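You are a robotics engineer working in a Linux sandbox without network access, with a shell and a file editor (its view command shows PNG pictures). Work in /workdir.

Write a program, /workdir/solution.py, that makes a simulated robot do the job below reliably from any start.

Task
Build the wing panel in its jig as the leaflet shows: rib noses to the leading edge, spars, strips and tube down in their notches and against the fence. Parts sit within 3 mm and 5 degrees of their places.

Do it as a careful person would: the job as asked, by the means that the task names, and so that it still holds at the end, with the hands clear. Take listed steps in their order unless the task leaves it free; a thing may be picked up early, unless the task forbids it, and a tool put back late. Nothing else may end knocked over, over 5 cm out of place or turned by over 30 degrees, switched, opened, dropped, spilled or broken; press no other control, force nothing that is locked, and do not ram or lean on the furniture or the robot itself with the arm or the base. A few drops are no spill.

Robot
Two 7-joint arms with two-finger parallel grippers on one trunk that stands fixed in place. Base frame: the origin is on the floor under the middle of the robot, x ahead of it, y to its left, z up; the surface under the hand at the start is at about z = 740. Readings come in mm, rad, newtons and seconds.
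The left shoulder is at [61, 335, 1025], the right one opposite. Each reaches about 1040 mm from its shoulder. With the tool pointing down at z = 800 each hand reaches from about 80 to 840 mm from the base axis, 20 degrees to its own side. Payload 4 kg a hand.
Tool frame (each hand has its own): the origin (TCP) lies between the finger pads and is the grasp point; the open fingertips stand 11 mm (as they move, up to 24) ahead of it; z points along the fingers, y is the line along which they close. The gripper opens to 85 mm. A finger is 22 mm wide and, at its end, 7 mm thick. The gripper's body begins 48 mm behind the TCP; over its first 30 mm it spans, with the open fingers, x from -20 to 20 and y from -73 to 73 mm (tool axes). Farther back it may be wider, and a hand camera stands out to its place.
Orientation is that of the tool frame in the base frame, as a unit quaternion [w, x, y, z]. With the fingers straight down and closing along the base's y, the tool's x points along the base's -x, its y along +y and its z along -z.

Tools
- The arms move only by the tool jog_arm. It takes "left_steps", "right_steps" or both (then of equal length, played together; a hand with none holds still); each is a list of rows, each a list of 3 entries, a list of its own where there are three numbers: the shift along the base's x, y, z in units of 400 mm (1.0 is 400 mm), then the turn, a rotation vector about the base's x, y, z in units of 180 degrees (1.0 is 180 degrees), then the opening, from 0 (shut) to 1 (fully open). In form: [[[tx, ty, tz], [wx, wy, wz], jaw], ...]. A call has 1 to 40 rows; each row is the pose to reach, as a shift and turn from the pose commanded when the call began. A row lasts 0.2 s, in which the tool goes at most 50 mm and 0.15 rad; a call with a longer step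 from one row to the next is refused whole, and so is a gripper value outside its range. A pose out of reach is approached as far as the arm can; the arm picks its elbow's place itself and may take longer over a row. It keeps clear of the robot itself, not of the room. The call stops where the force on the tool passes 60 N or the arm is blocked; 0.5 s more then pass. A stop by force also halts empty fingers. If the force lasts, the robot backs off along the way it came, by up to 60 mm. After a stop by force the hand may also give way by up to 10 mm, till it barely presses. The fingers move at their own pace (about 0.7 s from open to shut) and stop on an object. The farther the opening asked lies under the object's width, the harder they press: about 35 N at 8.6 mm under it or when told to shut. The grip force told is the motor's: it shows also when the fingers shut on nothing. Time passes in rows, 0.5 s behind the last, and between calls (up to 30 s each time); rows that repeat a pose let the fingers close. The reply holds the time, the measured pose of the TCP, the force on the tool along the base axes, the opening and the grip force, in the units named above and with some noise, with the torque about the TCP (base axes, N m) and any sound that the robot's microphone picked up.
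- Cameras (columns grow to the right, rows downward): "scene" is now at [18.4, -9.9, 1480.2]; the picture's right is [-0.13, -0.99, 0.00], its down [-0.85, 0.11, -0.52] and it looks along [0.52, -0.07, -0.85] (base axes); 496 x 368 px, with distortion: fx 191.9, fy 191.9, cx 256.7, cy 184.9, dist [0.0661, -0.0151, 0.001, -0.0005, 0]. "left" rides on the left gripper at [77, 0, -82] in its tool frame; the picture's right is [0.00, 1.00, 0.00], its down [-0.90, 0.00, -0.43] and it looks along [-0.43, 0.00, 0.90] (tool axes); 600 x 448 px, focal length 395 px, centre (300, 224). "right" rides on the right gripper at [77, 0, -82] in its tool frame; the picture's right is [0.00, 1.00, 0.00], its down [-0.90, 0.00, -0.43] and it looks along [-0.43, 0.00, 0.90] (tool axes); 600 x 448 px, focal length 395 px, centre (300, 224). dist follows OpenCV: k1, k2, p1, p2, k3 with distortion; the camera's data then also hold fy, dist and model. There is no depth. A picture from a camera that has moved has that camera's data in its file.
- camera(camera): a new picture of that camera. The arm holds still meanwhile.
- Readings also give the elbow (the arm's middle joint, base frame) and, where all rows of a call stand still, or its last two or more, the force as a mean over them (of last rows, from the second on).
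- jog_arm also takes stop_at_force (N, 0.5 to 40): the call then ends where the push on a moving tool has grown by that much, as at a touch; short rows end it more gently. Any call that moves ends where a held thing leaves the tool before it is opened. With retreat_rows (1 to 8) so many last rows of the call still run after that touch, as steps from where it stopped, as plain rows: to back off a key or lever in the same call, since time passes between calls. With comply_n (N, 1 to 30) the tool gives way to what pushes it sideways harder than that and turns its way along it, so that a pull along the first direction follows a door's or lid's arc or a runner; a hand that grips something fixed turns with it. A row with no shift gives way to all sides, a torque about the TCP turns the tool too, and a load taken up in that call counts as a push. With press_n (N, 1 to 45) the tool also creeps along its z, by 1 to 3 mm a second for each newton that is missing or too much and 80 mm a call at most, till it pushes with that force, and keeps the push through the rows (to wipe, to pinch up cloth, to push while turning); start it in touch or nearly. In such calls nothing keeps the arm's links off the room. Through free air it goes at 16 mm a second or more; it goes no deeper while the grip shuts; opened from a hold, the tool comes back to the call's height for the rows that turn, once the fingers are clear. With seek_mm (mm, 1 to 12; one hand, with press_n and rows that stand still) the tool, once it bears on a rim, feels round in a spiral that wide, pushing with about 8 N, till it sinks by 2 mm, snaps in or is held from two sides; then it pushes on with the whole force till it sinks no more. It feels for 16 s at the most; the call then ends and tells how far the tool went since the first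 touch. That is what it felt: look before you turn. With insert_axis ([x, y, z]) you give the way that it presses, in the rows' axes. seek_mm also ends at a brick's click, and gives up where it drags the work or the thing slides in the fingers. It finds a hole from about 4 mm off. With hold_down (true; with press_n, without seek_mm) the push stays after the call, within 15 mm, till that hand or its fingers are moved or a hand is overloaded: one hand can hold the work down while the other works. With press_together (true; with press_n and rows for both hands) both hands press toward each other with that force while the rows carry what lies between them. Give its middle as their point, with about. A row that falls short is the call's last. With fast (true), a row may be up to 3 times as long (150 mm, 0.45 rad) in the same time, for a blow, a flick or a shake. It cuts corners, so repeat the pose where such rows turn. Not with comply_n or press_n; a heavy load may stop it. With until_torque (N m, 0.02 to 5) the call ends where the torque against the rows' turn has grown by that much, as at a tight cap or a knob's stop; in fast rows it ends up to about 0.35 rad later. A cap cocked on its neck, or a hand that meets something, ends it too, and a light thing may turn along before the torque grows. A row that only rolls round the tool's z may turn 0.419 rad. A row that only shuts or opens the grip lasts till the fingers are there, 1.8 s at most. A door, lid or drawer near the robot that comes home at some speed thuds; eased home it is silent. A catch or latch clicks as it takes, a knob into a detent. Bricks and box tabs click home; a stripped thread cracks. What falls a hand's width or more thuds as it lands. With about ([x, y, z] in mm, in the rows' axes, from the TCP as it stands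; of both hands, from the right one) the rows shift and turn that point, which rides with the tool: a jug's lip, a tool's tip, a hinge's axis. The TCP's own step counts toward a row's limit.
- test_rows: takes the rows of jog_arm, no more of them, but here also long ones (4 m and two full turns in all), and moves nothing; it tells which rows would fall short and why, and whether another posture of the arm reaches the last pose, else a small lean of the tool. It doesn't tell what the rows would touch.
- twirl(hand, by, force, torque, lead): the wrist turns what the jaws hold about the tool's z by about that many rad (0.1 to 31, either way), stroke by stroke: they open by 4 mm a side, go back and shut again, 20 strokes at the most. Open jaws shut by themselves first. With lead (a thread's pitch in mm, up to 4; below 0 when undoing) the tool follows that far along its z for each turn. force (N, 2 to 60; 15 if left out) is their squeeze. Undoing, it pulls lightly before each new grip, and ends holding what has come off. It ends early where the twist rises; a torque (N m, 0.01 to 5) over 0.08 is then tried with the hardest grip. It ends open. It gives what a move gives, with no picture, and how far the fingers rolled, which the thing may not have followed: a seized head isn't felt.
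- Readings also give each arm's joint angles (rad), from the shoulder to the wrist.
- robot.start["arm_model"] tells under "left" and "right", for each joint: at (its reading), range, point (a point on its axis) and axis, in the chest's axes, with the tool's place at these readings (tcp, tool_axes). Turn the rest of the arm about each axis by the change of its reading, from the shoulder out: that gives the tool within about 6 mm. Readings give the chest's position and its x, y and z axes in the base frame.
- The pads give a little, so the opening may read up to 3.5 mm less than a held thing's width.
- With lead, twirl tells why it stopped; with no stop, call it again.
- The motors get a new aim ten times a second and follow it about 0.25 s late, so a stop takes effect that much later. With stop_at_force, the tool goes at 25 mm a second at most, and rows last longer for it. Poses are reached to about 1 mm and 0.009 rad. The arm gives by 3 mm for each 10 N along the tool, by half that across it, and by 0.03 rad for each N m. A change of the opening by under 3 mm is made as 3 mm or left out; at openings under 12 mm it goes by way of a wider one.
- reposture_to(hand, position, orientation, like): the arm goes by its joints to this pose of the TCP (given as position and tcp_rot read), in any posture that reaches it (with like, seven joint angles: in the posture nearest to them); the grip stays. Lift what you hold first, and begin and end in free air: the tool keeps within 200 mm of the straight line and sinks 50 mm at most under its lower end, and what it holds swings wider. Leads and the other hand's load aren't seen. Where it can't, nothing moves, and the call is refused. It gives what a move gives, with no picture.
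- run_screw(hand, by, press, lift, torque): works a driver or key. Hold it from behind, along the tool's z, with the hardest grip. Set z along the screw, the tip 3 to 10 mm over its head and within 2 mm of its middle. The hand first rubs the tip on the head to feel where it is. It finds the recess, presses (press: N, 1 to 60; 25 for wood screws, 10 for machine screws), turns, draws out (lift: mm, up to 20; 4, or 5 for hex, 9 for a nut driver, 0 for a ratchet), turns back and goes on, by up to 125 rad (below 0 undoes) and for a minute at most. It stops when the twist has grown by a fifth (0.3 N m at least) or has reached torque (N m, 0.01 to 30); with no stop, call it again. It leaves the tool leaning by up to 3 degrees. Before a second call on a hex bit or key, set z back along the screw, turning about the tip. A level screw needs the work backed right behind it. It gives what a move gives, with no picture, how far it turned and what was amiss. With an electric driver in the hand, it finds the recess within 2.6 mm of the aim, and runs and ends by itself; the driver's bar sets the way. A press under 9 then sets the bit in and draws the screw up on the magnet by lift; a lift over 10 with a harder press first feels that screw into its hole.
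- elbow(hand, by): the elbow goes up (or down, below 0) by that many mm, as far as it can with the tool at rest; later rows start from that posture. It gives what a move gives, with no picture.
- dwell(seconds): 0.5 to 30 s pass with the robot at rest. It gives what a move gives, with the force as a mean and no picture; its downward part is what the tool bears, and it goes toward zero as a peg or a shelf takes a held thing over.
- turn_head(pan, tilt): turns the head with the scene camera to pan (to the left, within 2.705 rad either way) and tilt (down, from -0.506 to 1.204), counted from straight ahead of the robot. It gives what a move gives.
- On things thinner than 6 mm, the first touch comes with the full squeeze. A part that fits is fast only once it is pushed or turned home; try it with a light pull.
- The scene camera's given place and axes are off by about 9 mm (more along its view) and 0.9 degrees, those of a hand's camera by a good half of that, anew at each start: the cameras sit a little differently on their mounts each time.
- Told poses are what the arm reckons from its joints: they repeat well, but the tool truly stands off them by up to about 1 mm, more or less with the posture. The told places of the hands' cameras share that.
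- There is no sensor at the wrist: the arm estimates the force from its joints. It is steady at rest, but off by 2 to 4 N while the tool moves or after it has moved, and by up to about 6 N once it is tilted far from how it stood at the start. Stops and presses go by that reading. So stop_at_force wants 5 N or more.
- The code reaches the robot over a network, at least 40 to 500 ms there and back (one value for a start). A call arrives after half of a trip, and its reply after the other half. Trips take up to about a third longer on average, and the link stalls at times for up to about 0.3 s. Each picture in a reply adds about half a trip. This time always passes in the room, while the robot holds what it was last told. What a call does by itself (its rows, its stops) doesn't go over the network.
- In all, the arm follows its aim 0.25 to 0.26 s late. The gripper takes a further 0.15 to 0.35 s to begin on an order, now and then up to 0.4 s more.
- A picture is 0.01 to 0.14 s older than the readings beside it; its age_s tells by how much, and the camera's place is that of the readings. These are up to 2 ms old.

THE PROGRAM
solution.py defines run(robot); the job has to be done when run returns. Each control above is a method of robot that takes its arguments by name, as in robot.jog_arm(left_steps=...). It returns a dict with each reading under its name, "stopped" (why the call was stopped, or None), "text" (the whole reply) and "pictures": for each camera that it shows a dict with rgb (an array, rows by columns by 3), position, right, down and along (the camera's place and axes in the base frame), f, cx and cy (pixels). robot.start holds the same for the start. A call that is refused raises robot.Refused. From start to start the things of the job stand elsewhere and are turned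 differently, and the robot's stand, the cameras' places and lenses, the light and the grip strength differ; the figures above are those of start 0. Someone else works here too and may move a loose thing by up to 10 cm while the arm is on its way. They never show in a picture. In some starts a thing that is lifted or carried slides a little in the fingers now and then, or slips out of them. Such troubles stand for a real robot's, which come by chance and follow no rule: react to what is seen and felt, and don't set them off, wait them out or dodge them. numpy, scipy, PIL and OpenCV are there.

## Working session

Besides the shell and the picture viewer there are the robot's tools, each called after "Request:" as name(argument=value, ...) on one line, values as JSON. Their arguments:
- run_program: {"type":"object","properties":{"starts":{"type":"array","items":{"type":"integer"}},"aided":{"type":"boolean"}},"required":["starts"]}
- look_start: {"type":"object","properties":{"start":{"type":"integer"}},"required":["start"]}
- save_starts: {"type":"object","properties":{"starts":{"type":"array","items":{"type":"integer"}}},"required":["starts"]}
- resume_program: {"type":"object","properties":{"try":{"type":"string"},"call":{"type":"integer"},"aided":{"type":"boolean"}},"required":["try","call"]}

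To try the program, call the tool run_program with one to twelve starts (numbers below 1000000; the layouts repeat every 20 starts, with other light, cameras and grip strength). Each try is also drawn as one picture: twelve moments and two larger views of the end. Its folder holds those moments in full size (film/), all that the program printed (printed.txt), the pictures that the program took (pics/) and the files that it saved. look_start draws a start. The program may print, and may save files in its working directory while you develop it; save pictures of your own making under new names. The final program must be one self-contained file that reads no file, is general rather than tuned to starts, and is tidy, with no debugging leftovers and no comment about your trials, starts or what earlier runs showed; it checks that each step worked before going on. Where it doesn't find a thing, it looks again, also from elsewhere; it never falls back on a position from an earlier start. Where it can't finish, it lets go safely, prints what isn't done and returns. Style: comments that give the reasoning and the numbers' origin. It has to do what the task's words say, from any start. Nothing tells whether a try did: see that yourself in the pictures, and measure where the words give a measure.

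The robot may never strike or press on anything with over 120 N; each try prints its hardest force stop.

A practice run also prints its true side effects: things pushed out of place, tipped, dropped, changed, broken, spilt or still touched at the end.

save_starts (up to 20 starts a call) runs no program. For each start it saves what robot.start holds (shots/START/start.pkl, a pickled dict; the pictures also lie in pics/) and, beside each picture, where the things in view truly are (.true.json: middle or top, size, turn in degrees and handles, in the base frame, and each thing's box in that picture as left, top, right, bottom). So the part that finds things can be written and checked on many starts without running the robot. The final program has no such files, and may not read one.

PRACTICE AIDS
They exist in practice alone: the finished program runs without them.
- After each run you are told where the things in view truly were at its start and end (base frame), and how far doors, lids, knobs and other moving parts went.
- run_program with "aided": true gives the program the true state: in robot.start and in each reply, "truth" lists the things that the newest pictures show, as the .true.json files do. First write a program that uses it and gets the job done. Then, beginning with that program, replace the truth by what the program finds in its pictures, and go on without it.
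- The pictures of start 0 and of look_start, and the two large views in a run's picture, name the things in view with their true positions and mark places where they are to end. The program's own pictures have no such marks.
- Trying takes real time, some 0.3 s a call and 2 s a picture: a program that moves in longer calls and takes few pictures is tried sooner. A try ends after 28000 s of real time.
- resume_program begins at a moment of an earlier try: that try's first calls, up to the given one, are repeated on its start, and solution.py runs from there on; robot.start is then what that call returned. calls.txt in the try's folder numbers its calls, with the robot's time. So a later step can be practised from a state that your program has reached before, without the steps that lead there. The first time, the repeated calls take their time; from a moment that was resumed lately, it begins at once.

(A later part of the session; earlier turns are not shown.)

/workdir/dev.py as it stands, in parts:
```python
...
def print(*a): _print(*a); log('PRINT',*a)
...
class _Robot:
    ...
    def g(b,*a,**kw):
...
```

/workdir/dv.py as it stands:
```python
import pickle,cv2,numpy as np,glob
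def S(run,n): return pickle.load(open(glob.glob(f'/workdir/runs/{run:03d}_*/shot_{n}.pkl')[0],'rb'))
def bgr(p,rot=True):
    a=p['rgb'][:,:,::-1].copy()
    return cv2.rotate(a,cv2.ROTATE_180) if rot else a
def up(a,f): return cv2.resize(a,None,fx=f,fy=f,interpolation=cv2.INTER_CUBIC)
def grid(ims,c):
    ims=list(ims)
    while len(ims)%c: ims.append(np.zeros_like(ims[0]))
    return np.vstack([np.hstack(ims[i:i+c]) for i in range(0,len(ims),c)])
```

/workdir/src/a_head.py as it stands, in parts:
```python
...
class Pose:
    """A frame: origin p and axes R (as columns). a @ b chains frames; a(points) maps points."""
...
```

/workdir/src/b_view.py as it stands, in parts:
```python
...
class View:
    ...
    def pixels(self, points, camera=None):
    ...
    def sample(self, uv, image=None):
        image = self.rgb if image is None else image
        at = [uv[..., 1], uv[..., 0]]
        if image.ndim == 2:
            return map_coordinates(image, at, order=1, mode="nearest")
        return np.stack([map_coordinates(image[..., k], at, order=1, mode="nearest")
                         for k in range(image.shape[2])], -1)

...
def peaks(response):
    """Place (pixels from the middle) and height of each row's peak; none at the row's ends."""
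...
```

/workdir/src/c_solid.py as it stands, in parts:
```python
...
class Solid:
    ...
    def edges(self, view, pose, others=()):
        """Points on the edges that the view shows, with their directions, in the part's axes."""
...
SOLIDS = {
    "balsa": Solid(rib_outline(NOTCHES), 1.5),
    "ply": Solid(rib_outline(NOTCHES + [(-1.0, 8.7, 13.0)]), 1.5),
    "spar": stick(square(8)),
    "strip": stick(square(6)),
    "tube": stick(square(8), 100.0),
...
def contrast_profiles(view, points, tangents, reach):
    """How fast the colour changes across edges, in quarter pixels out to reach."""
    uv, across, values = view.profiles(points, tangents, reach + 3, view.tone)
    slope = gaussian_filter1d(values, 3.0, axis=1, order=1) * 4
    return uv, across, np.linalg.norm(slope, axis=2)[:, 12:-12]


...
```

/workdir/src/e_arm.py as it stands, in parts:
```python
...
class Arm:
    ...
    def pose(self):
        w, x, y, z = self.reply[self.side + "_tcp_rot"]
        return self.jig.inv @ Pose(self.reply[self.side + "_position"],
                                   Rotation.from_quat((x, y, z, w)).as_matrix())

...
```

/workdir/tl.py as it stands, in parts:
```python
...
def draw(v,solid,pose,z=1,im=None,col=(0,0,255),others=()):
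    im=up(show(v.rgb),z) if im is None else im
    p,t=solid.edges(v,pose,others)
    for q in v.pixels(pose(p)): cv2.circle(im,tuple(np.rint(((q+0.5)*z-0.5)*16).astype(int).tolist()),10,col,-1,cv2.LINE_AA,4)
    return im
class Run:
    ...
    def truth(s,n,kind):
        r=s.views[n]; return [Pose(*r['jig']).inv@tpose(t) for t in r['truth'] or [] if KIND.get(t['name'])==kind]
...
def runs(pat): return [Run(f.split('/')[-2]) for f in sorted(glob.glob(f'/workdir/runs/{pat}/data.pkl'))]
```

View /workdir/v/a.png

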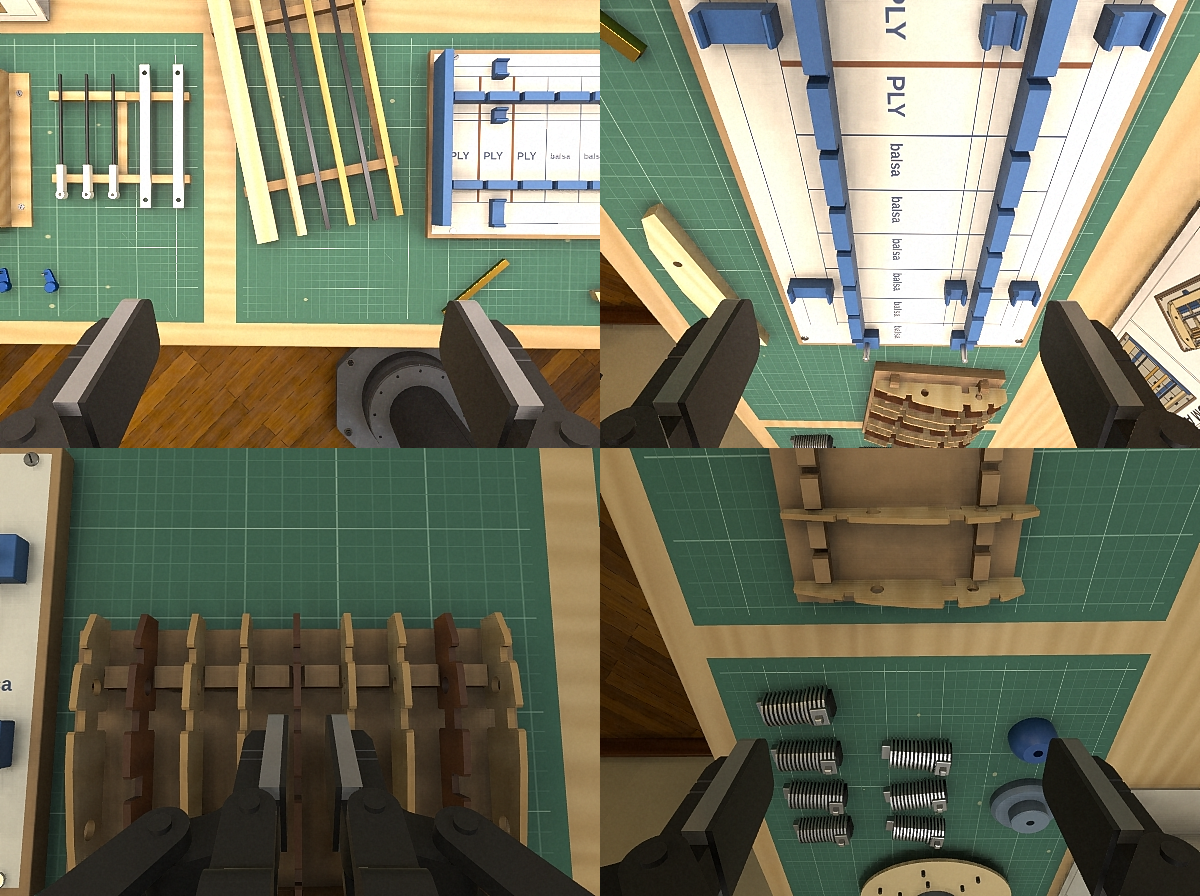

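```bash
cd /workdir && python - <<'E'
from tl import *
r=Run('015_start22')
for n in (16,17,18,21,22,23,24,25):
    v=r.views[n]; print(n,v['part'],v['step'],[(t['name'][:2],*[int(x) for x in t['centre']],t['tilt']) for t in v['truth'] if 'rib' in t['name'] and t['centre'][1]<-200])
q=Run('015_start35'); v=q.v(8)
for k in ('spar','leading','trailing','strip'):
    for P in q.truth(8,k): print(k,v.sample(v.pixels(P(np.array([(0,y,SOLIDS[k].box[1][2]*0.9) for y in (-120,-50,50)])))).astype(int).tolist())
E
sed -n 60,72p runs/015_start22/calls.txt | cut -c1-150
```

```text
16 rib 1 examine [('pl', 543, -302, 769, 0), ('pl', 542, -233, 769, 0), ('ba', 542, -210, 769, 0), ('ba', 542, -256, 769, 0), ('ba', 542, -279, 769, 0), ('ba', 543, -325, 769, 0)]
17 rib 1 pick [('pl', 543, -302, 769, 0), ('pl', 542, -233, 769, 0), ('ba', 542, -210, 769, 0), ('ba', 542, -256, 769, 0), ('ba', 542, -279, 769, 0), ('ba', 543, -325, 769, 0)]
18 rib 1 measure [('pl', 542, -305, 769, 0), ('ba', 542, -213, 769, 0), ('ba', 542, -259, 769, 0), ('ba', 543, -282, 769, 0), ('ba', 543, -330, 770, 10)]
21 rib 1 seated [('pl', 542, -305, 769, 0), ('ba', 542, -213, 769, 0), ('ba', 542, -259, 769, 0), ('ba', 543, -282, 769, 0), ('ba', 543, -330, 770, 10)]
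22 rib 2 locate [('pl', 542, -305, 769, 0), ('ba', 542, -213, 769, 0), ('ba', 542, -259, 769, 0), ('ba', 543, -282, 769, 0), ('ba', 543, -330, 770, 10)]
23 rib 2 examine [('pl', 542, -305, 769, 0), ('ba', 542, -213, 769, 0), ('ba', 542, -259, 769, 0), ('ba', 543, -282, 769, 0), ('ba', 543, -330, 770, 10)]
24 rib 2 pick [('pl', 542, -305, 769, 0), ('ba', 542, -213, 769, 0), ('ba', 542, -259, 769, 0), ('ba', 543, -282, 769, 0), ('ba', 543, -330, 770, 10)]
25 rib 2 measure [('ba', 542, -213, 769, 0), ('ba', 542, -259, 769, 0), ('ba', 543, -282, 769, 0), ('ba', 543, -330, 770, 10)]
spar [[254, 222, 120], [253, 238, 140], [255, 249, 154]]
spar [[223, 175, 101], [254, 244, 149], [255, 251, 159]]
leading [[254, 255, 201], [254, 255, 192], [254, 255, 215]]
trailing [[254, 254, 201], [254, 253, 218], [254, 253, 194]]
strip [[79, 65, 60], [91, 87, 83], [169, 160, 158]]
strip [[74, 52, 27], [89, 84, 80], [152, 146, 142]]
60 152.6 s jog_arm
61 152.7 s camera
62 153.9 s jog_arm
63 155.9 s jog_arm
64 157.7 s jog_arm
65 158.9 s jog_arm
66 160.1 s jog_arm
67 164.1 s jog_arm
68 165.1 s jog_arm
69 166.2 s jog_arm
70 169.0 s jog_arm
71 169.1 s camera
72 169.2 s camera
```

Request:
save_starts(starts=[100,101,102,103,104,105,106,107,108,109,110,111,112,113,114,115,116,117,118,119])

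```text
shots/100: start.pkl, pics/000_scene.true.json, pics/000_right.true.json, pics/000_left.true.json
shots/101: start.pkl, pics/000_scene.true.json, pics/000_right.true.json, pics/000_left.true.json
shots/102: start.pkl, pics/000_scene.true.json, pics/000_right.true.json, pics/000_left.true.json
shots/103: start.pkl, pics/000_scene.true.json, pics/000_right.true.json, pics/000_left.true.json
shots/104: start.pkl, pics/000_scene.true.json, pics/000_right.true.json, pics/000_left.true.json
shots/105: start.pkl, pics/000_scene.true.json, pics/000_right.true.json, pics/000_left.true.json
shots/106: start.pkl, pics/000_scene.true.json, pics/000_right.true.json, pics/000_left.true.json
shots/107: start.pkl, pics/000_scene.true.json, pics/000_right.true.json, pics/000_left.true.json
shots/108: start.pkl, pics/000_scene.true.json, pics/000_right.true.json, pics/000_left.true.json
shots/109: start.pkl, pics/000_scene.true.json, pics/000_right.true.json, pics/000_left.true.json
shots/110: start.pkl, pics/000_scene.true.json, pics/000_right.true.json, pics/000_left.true.json
shots/111: start.pkl, pics/000_scene.true.json, pics/000_right.true.json, pics/000_left.true.json
shots/112: start.pkl, pics/000_scene.true.json, pics/000_right.true.json, pics/000_left.true.json
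shots/113: start.pkl, pics/000_scene.true.json, pics/000_right.true.json, pics/000_left.true.json
shots/114: start.pkl, pics/000_scene.true.json, pics/000_right.true.json, pics/000_left.true.json
shots/115: start.pkl, pics/000_scene.true.json, pics/000_right.true.json, pics/000_left.true.json
shots/116: start.pkl, pics/000_scene.true.json, pics/000_right.true.json, pics/000_left.true.json
shots/117: start.pkl, pics/000_scene.true.json, pics/000_right.true.json, pics/000_left.true.json
shots/118: start.pkl, pics/000_scene.true.json, pics/000_right.true.json, pics/000_left.true.json
shots/119: start.pkl, pics/000_scene.true.json, pics/000_right.true.json, pics/000_left.true.json
```

```bash
cd /workdir && cat > t19.py <<'E'
from tl import *
def ev(v,solid,pose,others=()):
    p,t=solid.edges(v,pose,others)
    uv,ac,c=contrast_profiles(v,pose(p),t@pose.R.T,3)
    mid=c[:,10:15].max(1); side=np.minimum(c[:,:5].mean(1),c[:,-5:].mean(1))
    along=np.abs(t[:,solid.long])>0.7
    off,st=peaks(c[:,6:-6]); 
    return np.array([np.minimum(mid,0.08).mean()/0.08, ((st>0.015)&(np.abs(off)<0.8)).mean(), ((st>0.006)&(np.abs(off)<0.6)).mean(), (np.clip(st/0.04,0,1)*np.exp(-off**2/0.5)).mean()])
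for r in runs('01[45]_*'):
    F=[f for f in r.fits if f['step']=='examine' and f['kind'] in('ply','balsa','leading','trailing')]
    rows={}
    for a,b in zip(F[::2],F[1::2]):
        T=r.truth(a['views'][1],a['kind'])
        A,B=Pose(*a['pose']),Pose(*b['pose'])
        if not T: continue
        T=min(T,key=lambda T:np.linalg.norm(T.p-A.p))
        if np.linalg.norm(T.p-A.p)>4: continue
        S=SOLIDS[a['kind']]; v=r.v(a['views'][1])
        rows.setdefault(a['kind'],[]).append(np.r_[a['share'][0],b['share'][0],np.c_[ev(v,S,A),ev(v,S,B)].ravel()])
    for k,x in rows.items():
        x=np.array(x); print(r.name,k[:4],len(x),'right min',x[:,::2].min(0),'wrong max',x[:,1::2].max(0),'ratio min',(x[:,::2]/x[:,1::2]).min(0))
r=Run('015_start26')
f=[f for f in r.fits if f['views']==[81,82]]
ims=[draw(r.v(82),SOLIDS['balsa'],Pose(*g['pose']),2)[130:430,300:900] for g in f]
f=[f for f in r.fits if f['views']==[56,57]]
ims+=[draw(r.v(57),SOLIDS['balsa'],Pose(*g['pose']),2)[130:430,300:900] for g in f]
cv2.imwrite('v/a.png',grid(ims,2))
E
python t19.py
```

```text
014_start4 ply 2 right min [0.76 0.88 0.86 0.85 0.74] wrong max [0.48 0.55 0.4  0.4  0.34] ratio min [1.59 1.62 2.16 2.09 2.17]
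014_start6 ply 3 right min [0.75 0.85 0.83 0.81 0.7 ] wrong max [0.48 0.56 0.41 0.4  0.35] ratio min [1.66 1.55 2.03 2.03 1.98]
014_start6 bals 6 right min [0.81 0.74 0.76 0.72 0.6 ] wrong max [0.69 0.55 0.39 0.36 0.32] ratio min [1.25 1.49 2.14 2.15 2.2 ]
015_start22 ply 3 right min [0.6  0.88 0.85 0.81 0.73] wrong max [0.47 0.59 0.37 0.33 0.27] ratio min [1.45 1.54 2.37 2.47 2.74]
015_start22 bals 6 right min [0.27 0.58 0.32 0.29 0.26] wrong max [0.64 0.58 0.51 0.42 0.34] ratio min [0.67 1.24 1.01 0.99 1.13]
015_start24 ply 3 right min [0.76 0.9  0.89 0.86 0.79] wrong max [0.51 0.54 0.45 0.42 0.36] ratio min [1.48 1.68 2.02 2.11 2.24]
015_start24 bals 6 right min [0.82 0.77 0.8  0.75 0.65] wrong max [0.71 0.56 0.4  0.37 0.31] ratio min [1.36 1.58 2.18 2.28 2.38]
015_start24 lead 1 right min [0.64 0.99 0.75 0.73 0.65] wrong max [0.39 0.8  0.5  0.48 0.41] ratio min [1.66 1.24 1.5  1.51 1.58]
015_start24 trai 1 right min [0.78 1.   0.59 0.37 0.4 ] wrong max [0.52 0.46 0.35 0.34 0.28] ratio min [1.5  2.19 1.68 1.08 1.42]
015_start26 ply 3 right min [0.52 0.88 0.86 0.77 0.68] wrong max [0.49 0.58 0.48 0.42 0.34] ratio min [1.17 1.53 1.79 1.81 1.98]
015_start26 bals 7 right min [0.5  0.78 0.74 0.55 0.56] wrong max [0.64 0.54 0.36 0.35 0.3 ] ratio min [1.   1.46 2.22 1.67 2.28]
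015_start26 lead 1 right min [0.62 0.89 0.73 0.71 0.65] wrong max [0.46 0.57 0.46 0.36 0.33] ratio min [1.35 1.56 1.59 1.97 1.97]
015_start26 trai 1 right min [0.76 0.99 0.55 0.46 0.51] wrong max [0.37 0.4  0.33 0.34 0.29] ratio min [2.08 2.46 1.66 1.38 1.71]
```

View /workdir/v/a.png

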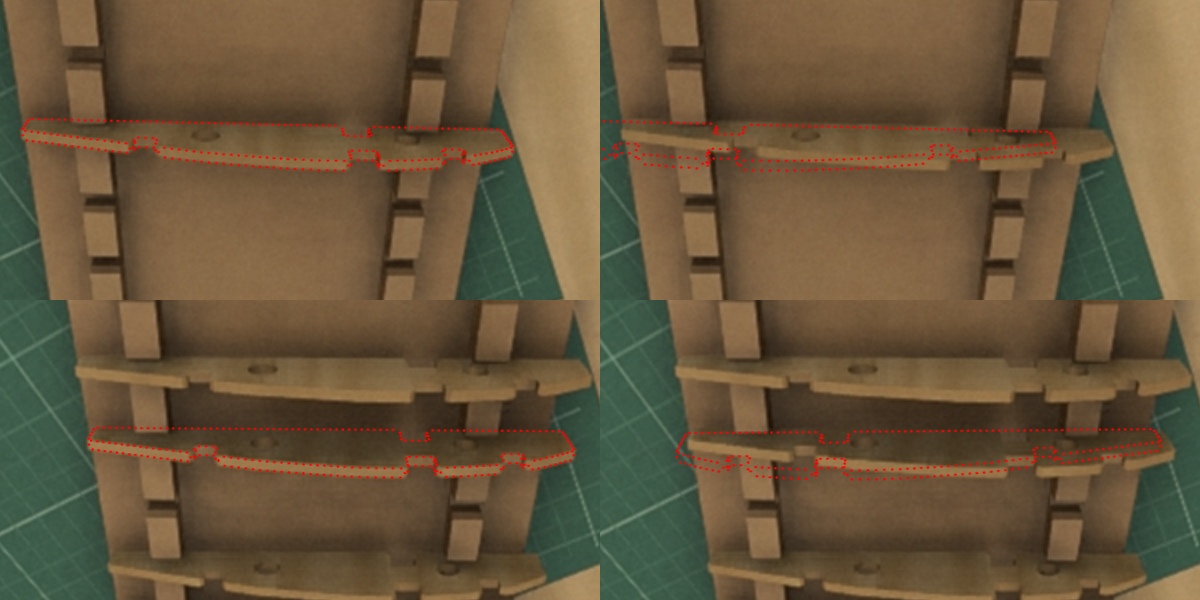

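```bash
cd /workdir && ls && cat mk.sh && wc -l src/*.py dev.py tl.py
```

```text
V.pkl
V2.pkl
ba0.py
d4.npy
d4b.npy
dev.py
dv.py
lib0.py
m1.py
m2.py
m3.py
m4.py
m5.py
main_aid.py
main_collect.py
main_t.py
mk.sh
o1.py
pics
runs
shots
solution.py
src
src_old
start0
t1.py
t10.py
t11.py
t12.py
t13.py
t14.py
t15.py
t16.py
t17.py
t18.py
t19.py
t2.py
t3.py
t4.py
t5.py
t6.py
t7.py
t8.py
t9.py
tl.py
v
#!/bin/bash
# usage: mk.sh main.py
cat src/[a-y]_*.py "$1" > solution.py
  101 src/a_head.py
  258 src/b_view.py
  186 src/c_solid.py
   81 src/d_find.py
  161 src/e_arm.py
   64 src/f_parts.py
  261 src/g_build.py
   78 dev.py
   29 tl.py
 1219 total
```

```bash
cd /workdir && cat src/a_head.py src/b_view.py
```

```text
"""Builds the wing panel in its jig, in the order of the leaflet."""
import cv2
import numpy as np
from scipy.ndimage import gaussian_filter1d, map_coordinates
from scipy.optimize import least_squares
from scipy.spatial.transform import Rotation

# ---------------------------------------------------------------------------------------------
# The kit (mm). All sizes were measured from close pictures of the jig and the parts.
# Jig frame: origin on the printed plan under the middle of the fifth rib, X toward the leading
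# edge, Y toward the fence, Z up.
# ---------------------------------------------------------------------------------------------
BOARD = 12.3                    # plan above the table
BOARD_BOX = (-122.0, -208.0), (110.0, 184.0)
BED = 9.7                       # floor of the comb slots, the saddles and the tip's pads
FENCE_Y, FENCE_TOP = 166.5, 39.7
GAP = 0.6                       # left between a stick and the fence, so that it comes down freely
STATIONS = 160.0 - 40.0 * np.arange(9)
COMBS = (-55.0, 47.0)
# The printed lines: one under each rib, and six along the span.
PLAN_RIBS = STATIONS + [0.07, 0.13, 0.10, 0.12, 0.10, -0.14, -0.20, -0.26, 0.07]
PLAN_SPANS = (86.8, 75.05, 31.05, 22.8, -75.3, -100.3)
# Boxes (low corner, high corner) round all that stands on the plan.
JIG_BOXES = ([((x - 5, -166, -1), (x + 5, 167, 18.7)) for x in COMBS]
             + [((-102, FENCE_Y, -1), (92, 176.5, FENCE_TOP))]
             + [((a, y - 7, -1), (b, y + 7, 15.8))
                for y in (-100, 100) for a, b in ((18.5, 35.5), (71, 92), (-105, -71))]
             + [((x - 11, -192.5, -1), (x + 11, -170.5, BED)) for x in (-48, 42)])

# ---------------------------------------------------------------------------------------------
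# The robot.
# ---------------------------------------------------------------------------------------------
TABLE_GUESS = 740.0             # from the task; the true height comes from the jig
CAMERA_AT = np.array([77.0, 0.0, -82.0])
FINGERTIP = 24.0                # ahead of the TCP with the fingers nearly shut
WRIST = 309.5                   # wrist centre behind the TCP, from the arm model
FLYING = 100.0                  # TCP above the plan: the fingertips clear the fence by 35
REACH = 718.0                   # the wrist reaches 735 from the shoulder; keep the elbow bent


class Trouble(Exception):
    """A step that did not work out."""


def turn(axis, degrees):
    return Rotation.from_euler(axis, degrees, degrees=True).as_matrix()


def wrap(degrees):
    return (degrees + 180.0) % 360.0 - 180.0


class Pose:
    """A frame: origin p and axes R (as columns). a @ b chains frames; a(points) maps points."""

    def __init__(self, p=(0, 0, 0), R=None):
        self.p = np.array(p, float)
        self.R = np.eye(3) if R is None else R

    def __matmul__(self, other):
        return Pose(self(other.p), self.R @ other.R)

    def __call__(self, points):
        return np.asarray(points, float) @ self.R.T + self.p

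    @property
    def inv(self):
        return Pose(-self.p @ self.R, self.R.T)

    @property
    def yaw(self):
        return float(np.degrees(np.arctan2(self.R[1, 0], self.R[0, 0])))

    def shifted(self, by):
        return Pose(self.p + by, self.R)

    def nudged(self, d):
        """Moved by d[:3] mm and turned by the rotation vector d[3:] (degrees), in its own axes."""
        return self @ Pose(d[:3], Rotation.from_rotvec(d[3:6], degrees=True).as_matrix())

    def gap(self, other):
        """The nudge that leads from this frame to the other."""
        rel = self.inv @ other
        return np.r_[rel.p, Rotation.from_matrix(rel.R).as_rotvec(degrees=True)]


def level(x, y, z, yaw=0.0):
    return Pose((x, y, z), turn("z", yaw))


def hand_axes(yaw, lean=0.0, roll=0.0):
    """Tool axes with the fingers down. The camera looks along the heading yaw; a positive lean
    swings the fingertips that way, and roll tilts the line along which they close."""
    return turn("z", yaw) @ turn("y", -lean) @ turn("x", roll) @ np.diag([-1.0, 1.0, -1.0])


def hand_angles(R):
    yaw, pitch, roll = Rotation.from_matrix(R @ np.diag([-1.0, 1.0, -1.0])).as_euler(
        "ZYX", degrees=True)
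    return np.array([yaw, -pitch, roll])


# ---------------------------------------------------------------------------------------------
# Pictures.
# ---------------------------------------------------------------------------------------------
def hidden(eye, points, boxes, margin=0.0):
    """Which points are covered by one of the boxes, seen from the eye."""
    ray = eye - points
    ray = np.where(np.abs(ray) < 1e-9, 1e-9, ray)
    covered = np.zeros(len(points), bool)
    for low, high in boxes:
        a = (np.subtract(low, margin) - points) / ray
        b = (np.add(high, margin) - points) / ray
        enter, leave = np.minimum(a, b).max(1), np.maximum(a, b).min(1)
        covered |= (leave > np.maximum(enter, 0)) & (enter < 1)
    return covered


def fingertip(opening):
    """How far the fingertips stand ahead of the TCP: the linkage swings them forward as they
    shut."""
    return float(np.interp(opening, (0, 17, 30, 51, 70, 85), (21.0, 21.0, 20.3, 17.4, 12.8, 7.8)))


def finger_boxes(opening):
    """Pads, the links behind them and the knuckles, in the tool frame."""
    tip, inner = fingertip(opening), opening / 2
    boxes = []
    for half, thick, back in ((11, 6.5, 0), (9, 13, 8), (19, 45, 37)):
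        boxes.append(((-half, inner, -70), (half, inner + thick, tip - back)))
        boxes.append(((-half, -inner - thick, -70), (half, -inner, tip - back)))
    return boxes


class View:
    """A picture with its camera's place in the given frame; for a hand camera also the tool's."""

    def __init__(self, picture, frame=Pose(), tool=None, opening=85.0, mount=np.zeros(6),
                 gains=None):
        self.rgb = np.asarray(picture["rgb"], np.float32)
        # Square roots even out the grain between dark and bright places.
        self.tone = np.sqrt(self.rgb / self.rgb.mean((0, 1)) + 0.05)
        u, _, v = np.linalg.svd(np.array([picture[k] for k in ("right", "down", "along")]).T)
        self.told = frame.inv @ Pose(picture["position"], u @ v)
        self.camera = self.told.nudged(mount)
        self.f = picture["f"]
        # Pixel centres lie half a pixel in from the picture's corner.
        self.centre = np.array([picture["cx"], picture["cy"]]) - 0.5
        self.dist = picture.get("dist")
        self.tool, self.opening, self.gains = tool, opening, gains

    def pixels(self, points, camera=None):
        camera = camera or self.camera
        q = (points - camera.p) @ camera.R
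        xy = q[..., :2] / np.maximum(q[..., 2:], 1.0)
        if self.dist is not None:
            r2 = np.minimum((xy ** 2).sum(-1, keepdims=True), 3.0)
            xy = xy * (1 + self.dist[0] * r2 + self.dist[1] * r2 ** 2)
        return self.f * xy + self.centre

    def sees(self, points, margin=1.0, border=4):
        """Which points lie in the picture and not behind the fingers."""
        uv = self.pixels(points)
        size = np.array(self.rgb.shape[1::-1])
        seen = ((uv > border) & (uv < size - 1 - border)).all(-1)
        if self.tool is not None:
            to_tool = self.tool.inv
            seen &= ~hidden(to_tool(self.camera.p), to_tool(points), finger_boxes(self.opening),
                            margin)
        return seen

    def sample(self, uv, image=None):
        image = self.rgb if image is None else image
        at = [uv[..., 1], uv[..., 0]]
        if image.ndim == 2:
            return map_coordinates(image, at, order=1, mode="nearest")
        return np.stack([map_coordinates(image[..., k], at, order=1, mode="nearest")
                         for k in range(image.shape[2])], -1)

    def plan(self, frame, half, cell):
        """The picture laid onto the frame's xy plane (rows along y, columns along x), and a mask
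        of what it covers."""
        xs, ys = (np.arange(-int(h / cell), int(h / cell) + 1) * cell for h in half)
        points = frame(np.stack([*np.meshgrid(xs, ys), np.zeros((len(ys), len(xs)))], -1))
        uv = self.pixels(points).astype(np.float32)
        blur = 0.4 * cell * self.f / np.linalg.norm(frame.p - self.camera.p)
        source = cv2.GaussianBlur(self.rgb, (0, 0), blur) if blur > 0.6 else self.rgb
        image = cv2.remap(source, uv[..., 0], uv[..., 1], cv2.INTER_LINEAR,
                          borderMode=cv2.BORDER_REPLICATE)
        return image, cv2.remap(self.clear(), uv[..., 0], uv[..., 1], cv2.INTER_NEAREST) > 0

    def clear(self):
        """Mask of the pixels that the fingers leave free."""
        mask = np.ones(self.rgb.shape[:2], np.uint8)
        for low, high in finger_boxes(self.opening) if self.tool is not None else ():
            ends = np.array([np.subtract(low, 3), np.add(high, 3)])
            corners = np.array([(x, y, z) for x in ends[:, 0] for y in ends[:, 1]
                                for z in ends[:, 2]])
            outline = cv2.convexHull(self.pixels(self.tool(corners)).astype(np.int32))
            cv2.fillConvexPoly(mask, outline, 0)
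        return mask

    def profiles(self, points, tangents, reach, image=None, breadth=2):
        """Brightness across lines, in quarter pixels out to reach, averaged along each line."""
        uv = self.pixels(points)
        along = self.pixels(points + 0.1 * tangents) - uv
        along /= np.linalg.norm(along, axis=1, keepdims=True) + 1e-12
        across = np.c_[-along[:, 1], along[:, 0]]
        steps = np.arange(-round(4 * reach), round(4 * reach) + 1) / 4
        line = uv[:, None] + across[:, None] * steps[None, :, None]
        values = np.mean([self.sample(line + k * along[:, None], image)
                          for k in range(-breadth, breadth + 1)], 0)
        return uv, across, values


def peaks(response):
    """Place (pixels from the middle) and height of each row's peak; none at the row's ends."""
    rows, last = np.arange(len(response)), response.shape[1] - 1
    top = response.argmax(1)
    i = np.clip(top, 1, last - 1)
    before, at, after = (response[rows, i + k] for k in (-1, 0, 1))
    shift = np.clip(0.5 * (before - after) / np.minimum(before - 2 * at + after, -1e-9), -1, 1)
    return (i + shift - last / 2) / 4, at * (top == i)


def match(layers, mask, templates, angles, cell):
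    """Slides turned templates (zero-sum weights per layer) over the layers of a plan picture.
    Returns the best score at each cell and the angle that gives it."""
    best = np.full(mask.shape, -np.inf, np.float32)
    best_angle = np.zeros(mask.shape, np.float32)
    size = np.array(templates[0].shape[::-1])
    for angle in angles:
        warp = cv2.getRotationMatrix2D(((size - 1) / 2).tolist(), -float(angle), 1)
        turned = (np.abs(warp[:, :2]) @ size).astype(int) | 1
        warp[:, 2] += (turned - size) / 2
        score = sum(cv2.filter2D(layer * mask, -1, cv2.warpAffine(template, warp, turned.tolist()),
                                 borderType=cv2.BORDER_CONSTANT)
                    for layer, template in zip(layers, templates))
        best_angle[score > best] = angle
        best = np.maximum(best, score)
    return best, best_angle


# ---------------------------------------------------------------------------------------------
# The jig.
# ---------------------------------------------------------------------------------------------
def spot_jig(view, near, half):
    """Rough pose of the jig, as blue combs and a blue fence on white paper, and its score. Its
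    origin is sought within half of the point near, and level with it."""
    cell = 4.0
    frame = Pose(near).shifted((0, 0, 10))
    image, mask = view.plan(frame, half, cell)
    blueness = (image[..., 2] - image[..., 0]) / (image[..., 2] + image[..., 0] + 10)
    blue = np.clip(blueness / 0.15, 0, 1)
    grey = image.min(2)
    white = np.clip(2.5 * grey / np.percentile(grey[mask], 98) - 1.2, 0, 1)
    x, y = np.meshgrid(np.arange(-35, 36) * cell, np.arange(-55, 56) * cell)
    paper = (np.abs(x + 6) < 108) & (np.abs(y + 12) < 188)
    bars = np.zeros(x.shape, bool)
    for low, high in JIG_BOXES:
        bars |= (x > low[0] - 1) & (x < high[0] + 1) & (y > low[1] - 1) & (y < high[1] + 1)

    def contrast(inside, outside):
        return (inside / inside.sum() - outside / outside.sum()).astype(np.float32)

    templates = [contrast(bars, ~bars), 0.5 * contrast(paper & ~bars, ~paper)]
    score, angle = match([blue, white], mask, templates, np.arange(-45, 46, 1.5), cell)
    row, col = np.unravel_index(score.argmax(), score.shape)
    p = frame(((col - mask.shape[1] // 2) * cell, (row - mask.shape[0] // 2) * cell, -10))
    return level(*p, angle[row, col]), float(score.max())


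def plan_lines():
    """Points on the printed lines, their directions, and the lines' widths."""
    rows = [(x, y, 0, 1, 0, 0, 3.0 if k < 3 else 1.0)
            for k, y in enumerate(PLAN_RIBS) for x in np.arange(-72.0, 73, 3)
            if min(abs(x - 23), abs(x - 31)) > 2]
    rows += [(x, y, 0, 0, 1, 0, 0.6) for x in PLAN_SPANS for y in np.arange(-156.0, 157, 4)
             if abs((y + 20) % 40 - 20) > 3]
    rows = np.array(rows)
    return rows[:, :3], rows[:, 3:6], rows[:, 6]


def fit_jig(view, jig, covers=(), reaches=(4, 2), doubt=(2.0, 0.3)):
    """Fits the printed lines, starting from the pose jig. covers are (pose, box) of things that
    hide some of them; doubt is how far the start may be off (mm, degrees), counted at the camera.
    Returns the pose and the share of the lines in view that were found."""
    points, tangents, widths = plan_lines()
    seen = view.sees(jig(points), 2.5) & ~hidden(jig.inv(view.camera.p), points, JIG_BOXES, 1.5)
    for pose, box in covers:
        seen &= ~hidden(pose.inv(view.camera.p), pose.inv(jig(points)), [box], 1.2)
    points, tangents, widths = points[seen], tangents[seen], widths[seen]
    if len(points) < 20:
        return jig, 0.0
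    # A line is a dark ridge; its filter is as wide as the line looks.
    sigmas = np.maximum(1.2, np.round(widths * view.f / np.linalg.norm(
        jig(points) - view.camera.p, axis=1)) / 2)
    start = camera = jig.inv @ view.camera
    weights = 0.25 / np.repeat(doubt, 3)
    pad = 14
    for reach in reaches:
        jig = view.camera @ camera.inv
        uv, across, values = view.profiles(jig(points), tangents @ jig.R.T, reach + pad,
                                           np.log(view.rgb[..., 1] + 10))
        ridge = np.zeros_like(values)
        for sigma in np.unique(sigmas):
            rows = sigmas == sigma
            ridge[rows] = gaussian_filter1d(values[rows], 4 * sigma, axis=1, order=2,
                                            truncate=6) * (4 * sigma) ** 2
        offset, strength = peaks(ridge[:, 4 * pad:-4 * pad])
        good = strength > 0.02
        if good.sum() < 15:
            return jig, 0.0
        found = uv + across * offset[:, None]

        def misfit(d, camera=camera, good=good, found=found, across=across):
            moved = camera.nudged(d)
            lines = ((view.pixels(points[good], moved) - found[good]) * across[good]).sum(1)
            return np.r_[lines, weights * start.gap(moved)]

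        fit = least_squares(misfit, np.zeros(6), loss="cauchy", f_scale=max(0.25, reach / 8))
        camera = camera.nudged(fit.x)
    agree = np.zeros(len(points), bool)
    agree[good] = np.abs(fit.fun[:-6]) < 0.5
    # Lines of one direction alone would leave the jig free to slide along them.
    ribs = tangents[:, 0] > 0
    if min(agree[ribs].sum(), agree[~ribs].sum()) < 5:
        return view.camera @ camera.inv, 0.0
    return view.camera @ camera.inv, float(agree.mean())


def calibrate(views):
    """Finds how the camera really sits on its mount from pictures of the jig taken with the hand
    turned and leant different ways: the right mount makes them all agree on one level jig.
    The views are in the frame of the jig as roughly known. Returns the mount's nudge, the jig
    in that frame and the misfit."""
    mount, jig = np.zeros(6), None
    for reaches, doubt in (((12, 8, 4, 2), (8, 1)), ((6, 3, 2), (3, 0.5))):
        seen = []
        for view in views:
            view.camera = view.told.nudged(mount)
            start = jig or spot_jig(view, (0, 0, 0), (200, 280))[0]
            found, share = fit_jig(view, start, reaches=reaches, doubt=doubt)
            if share > 0.6:
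                seen.append((view.told, found.inv @ view.camera, found))
        if len(seen) < 3:
            raise Trouble("the jig's lines were not found in enough pictures")

        def misfit(x, seen=seen):
            gaps = [(level(*x[6:]) @ on_jig).gap(told.nudged(x[:6])) for told, on_jig, _ in seen]
            # The arm repeats to about 0.3 mm and 0.05 degrees between postures.
            return np.r_[(np.array(gaps) / np.repeat((0.3, 0.05), 3)).ravel(),
                         x[:6] / np.repeat((6.0, 0.7), 3)]

        fit = least_squares(misfit, np.r_[mount, seen[0][2].p, seen[0][2].yaw], loss="soft_l1",
                            f_scale=2.0)
        mount, jig = fit.x[:6], level(*fit.x[6:])
    return mount, jig, float(np.sqrt(np.mean(fit.fun ** 2)))
```

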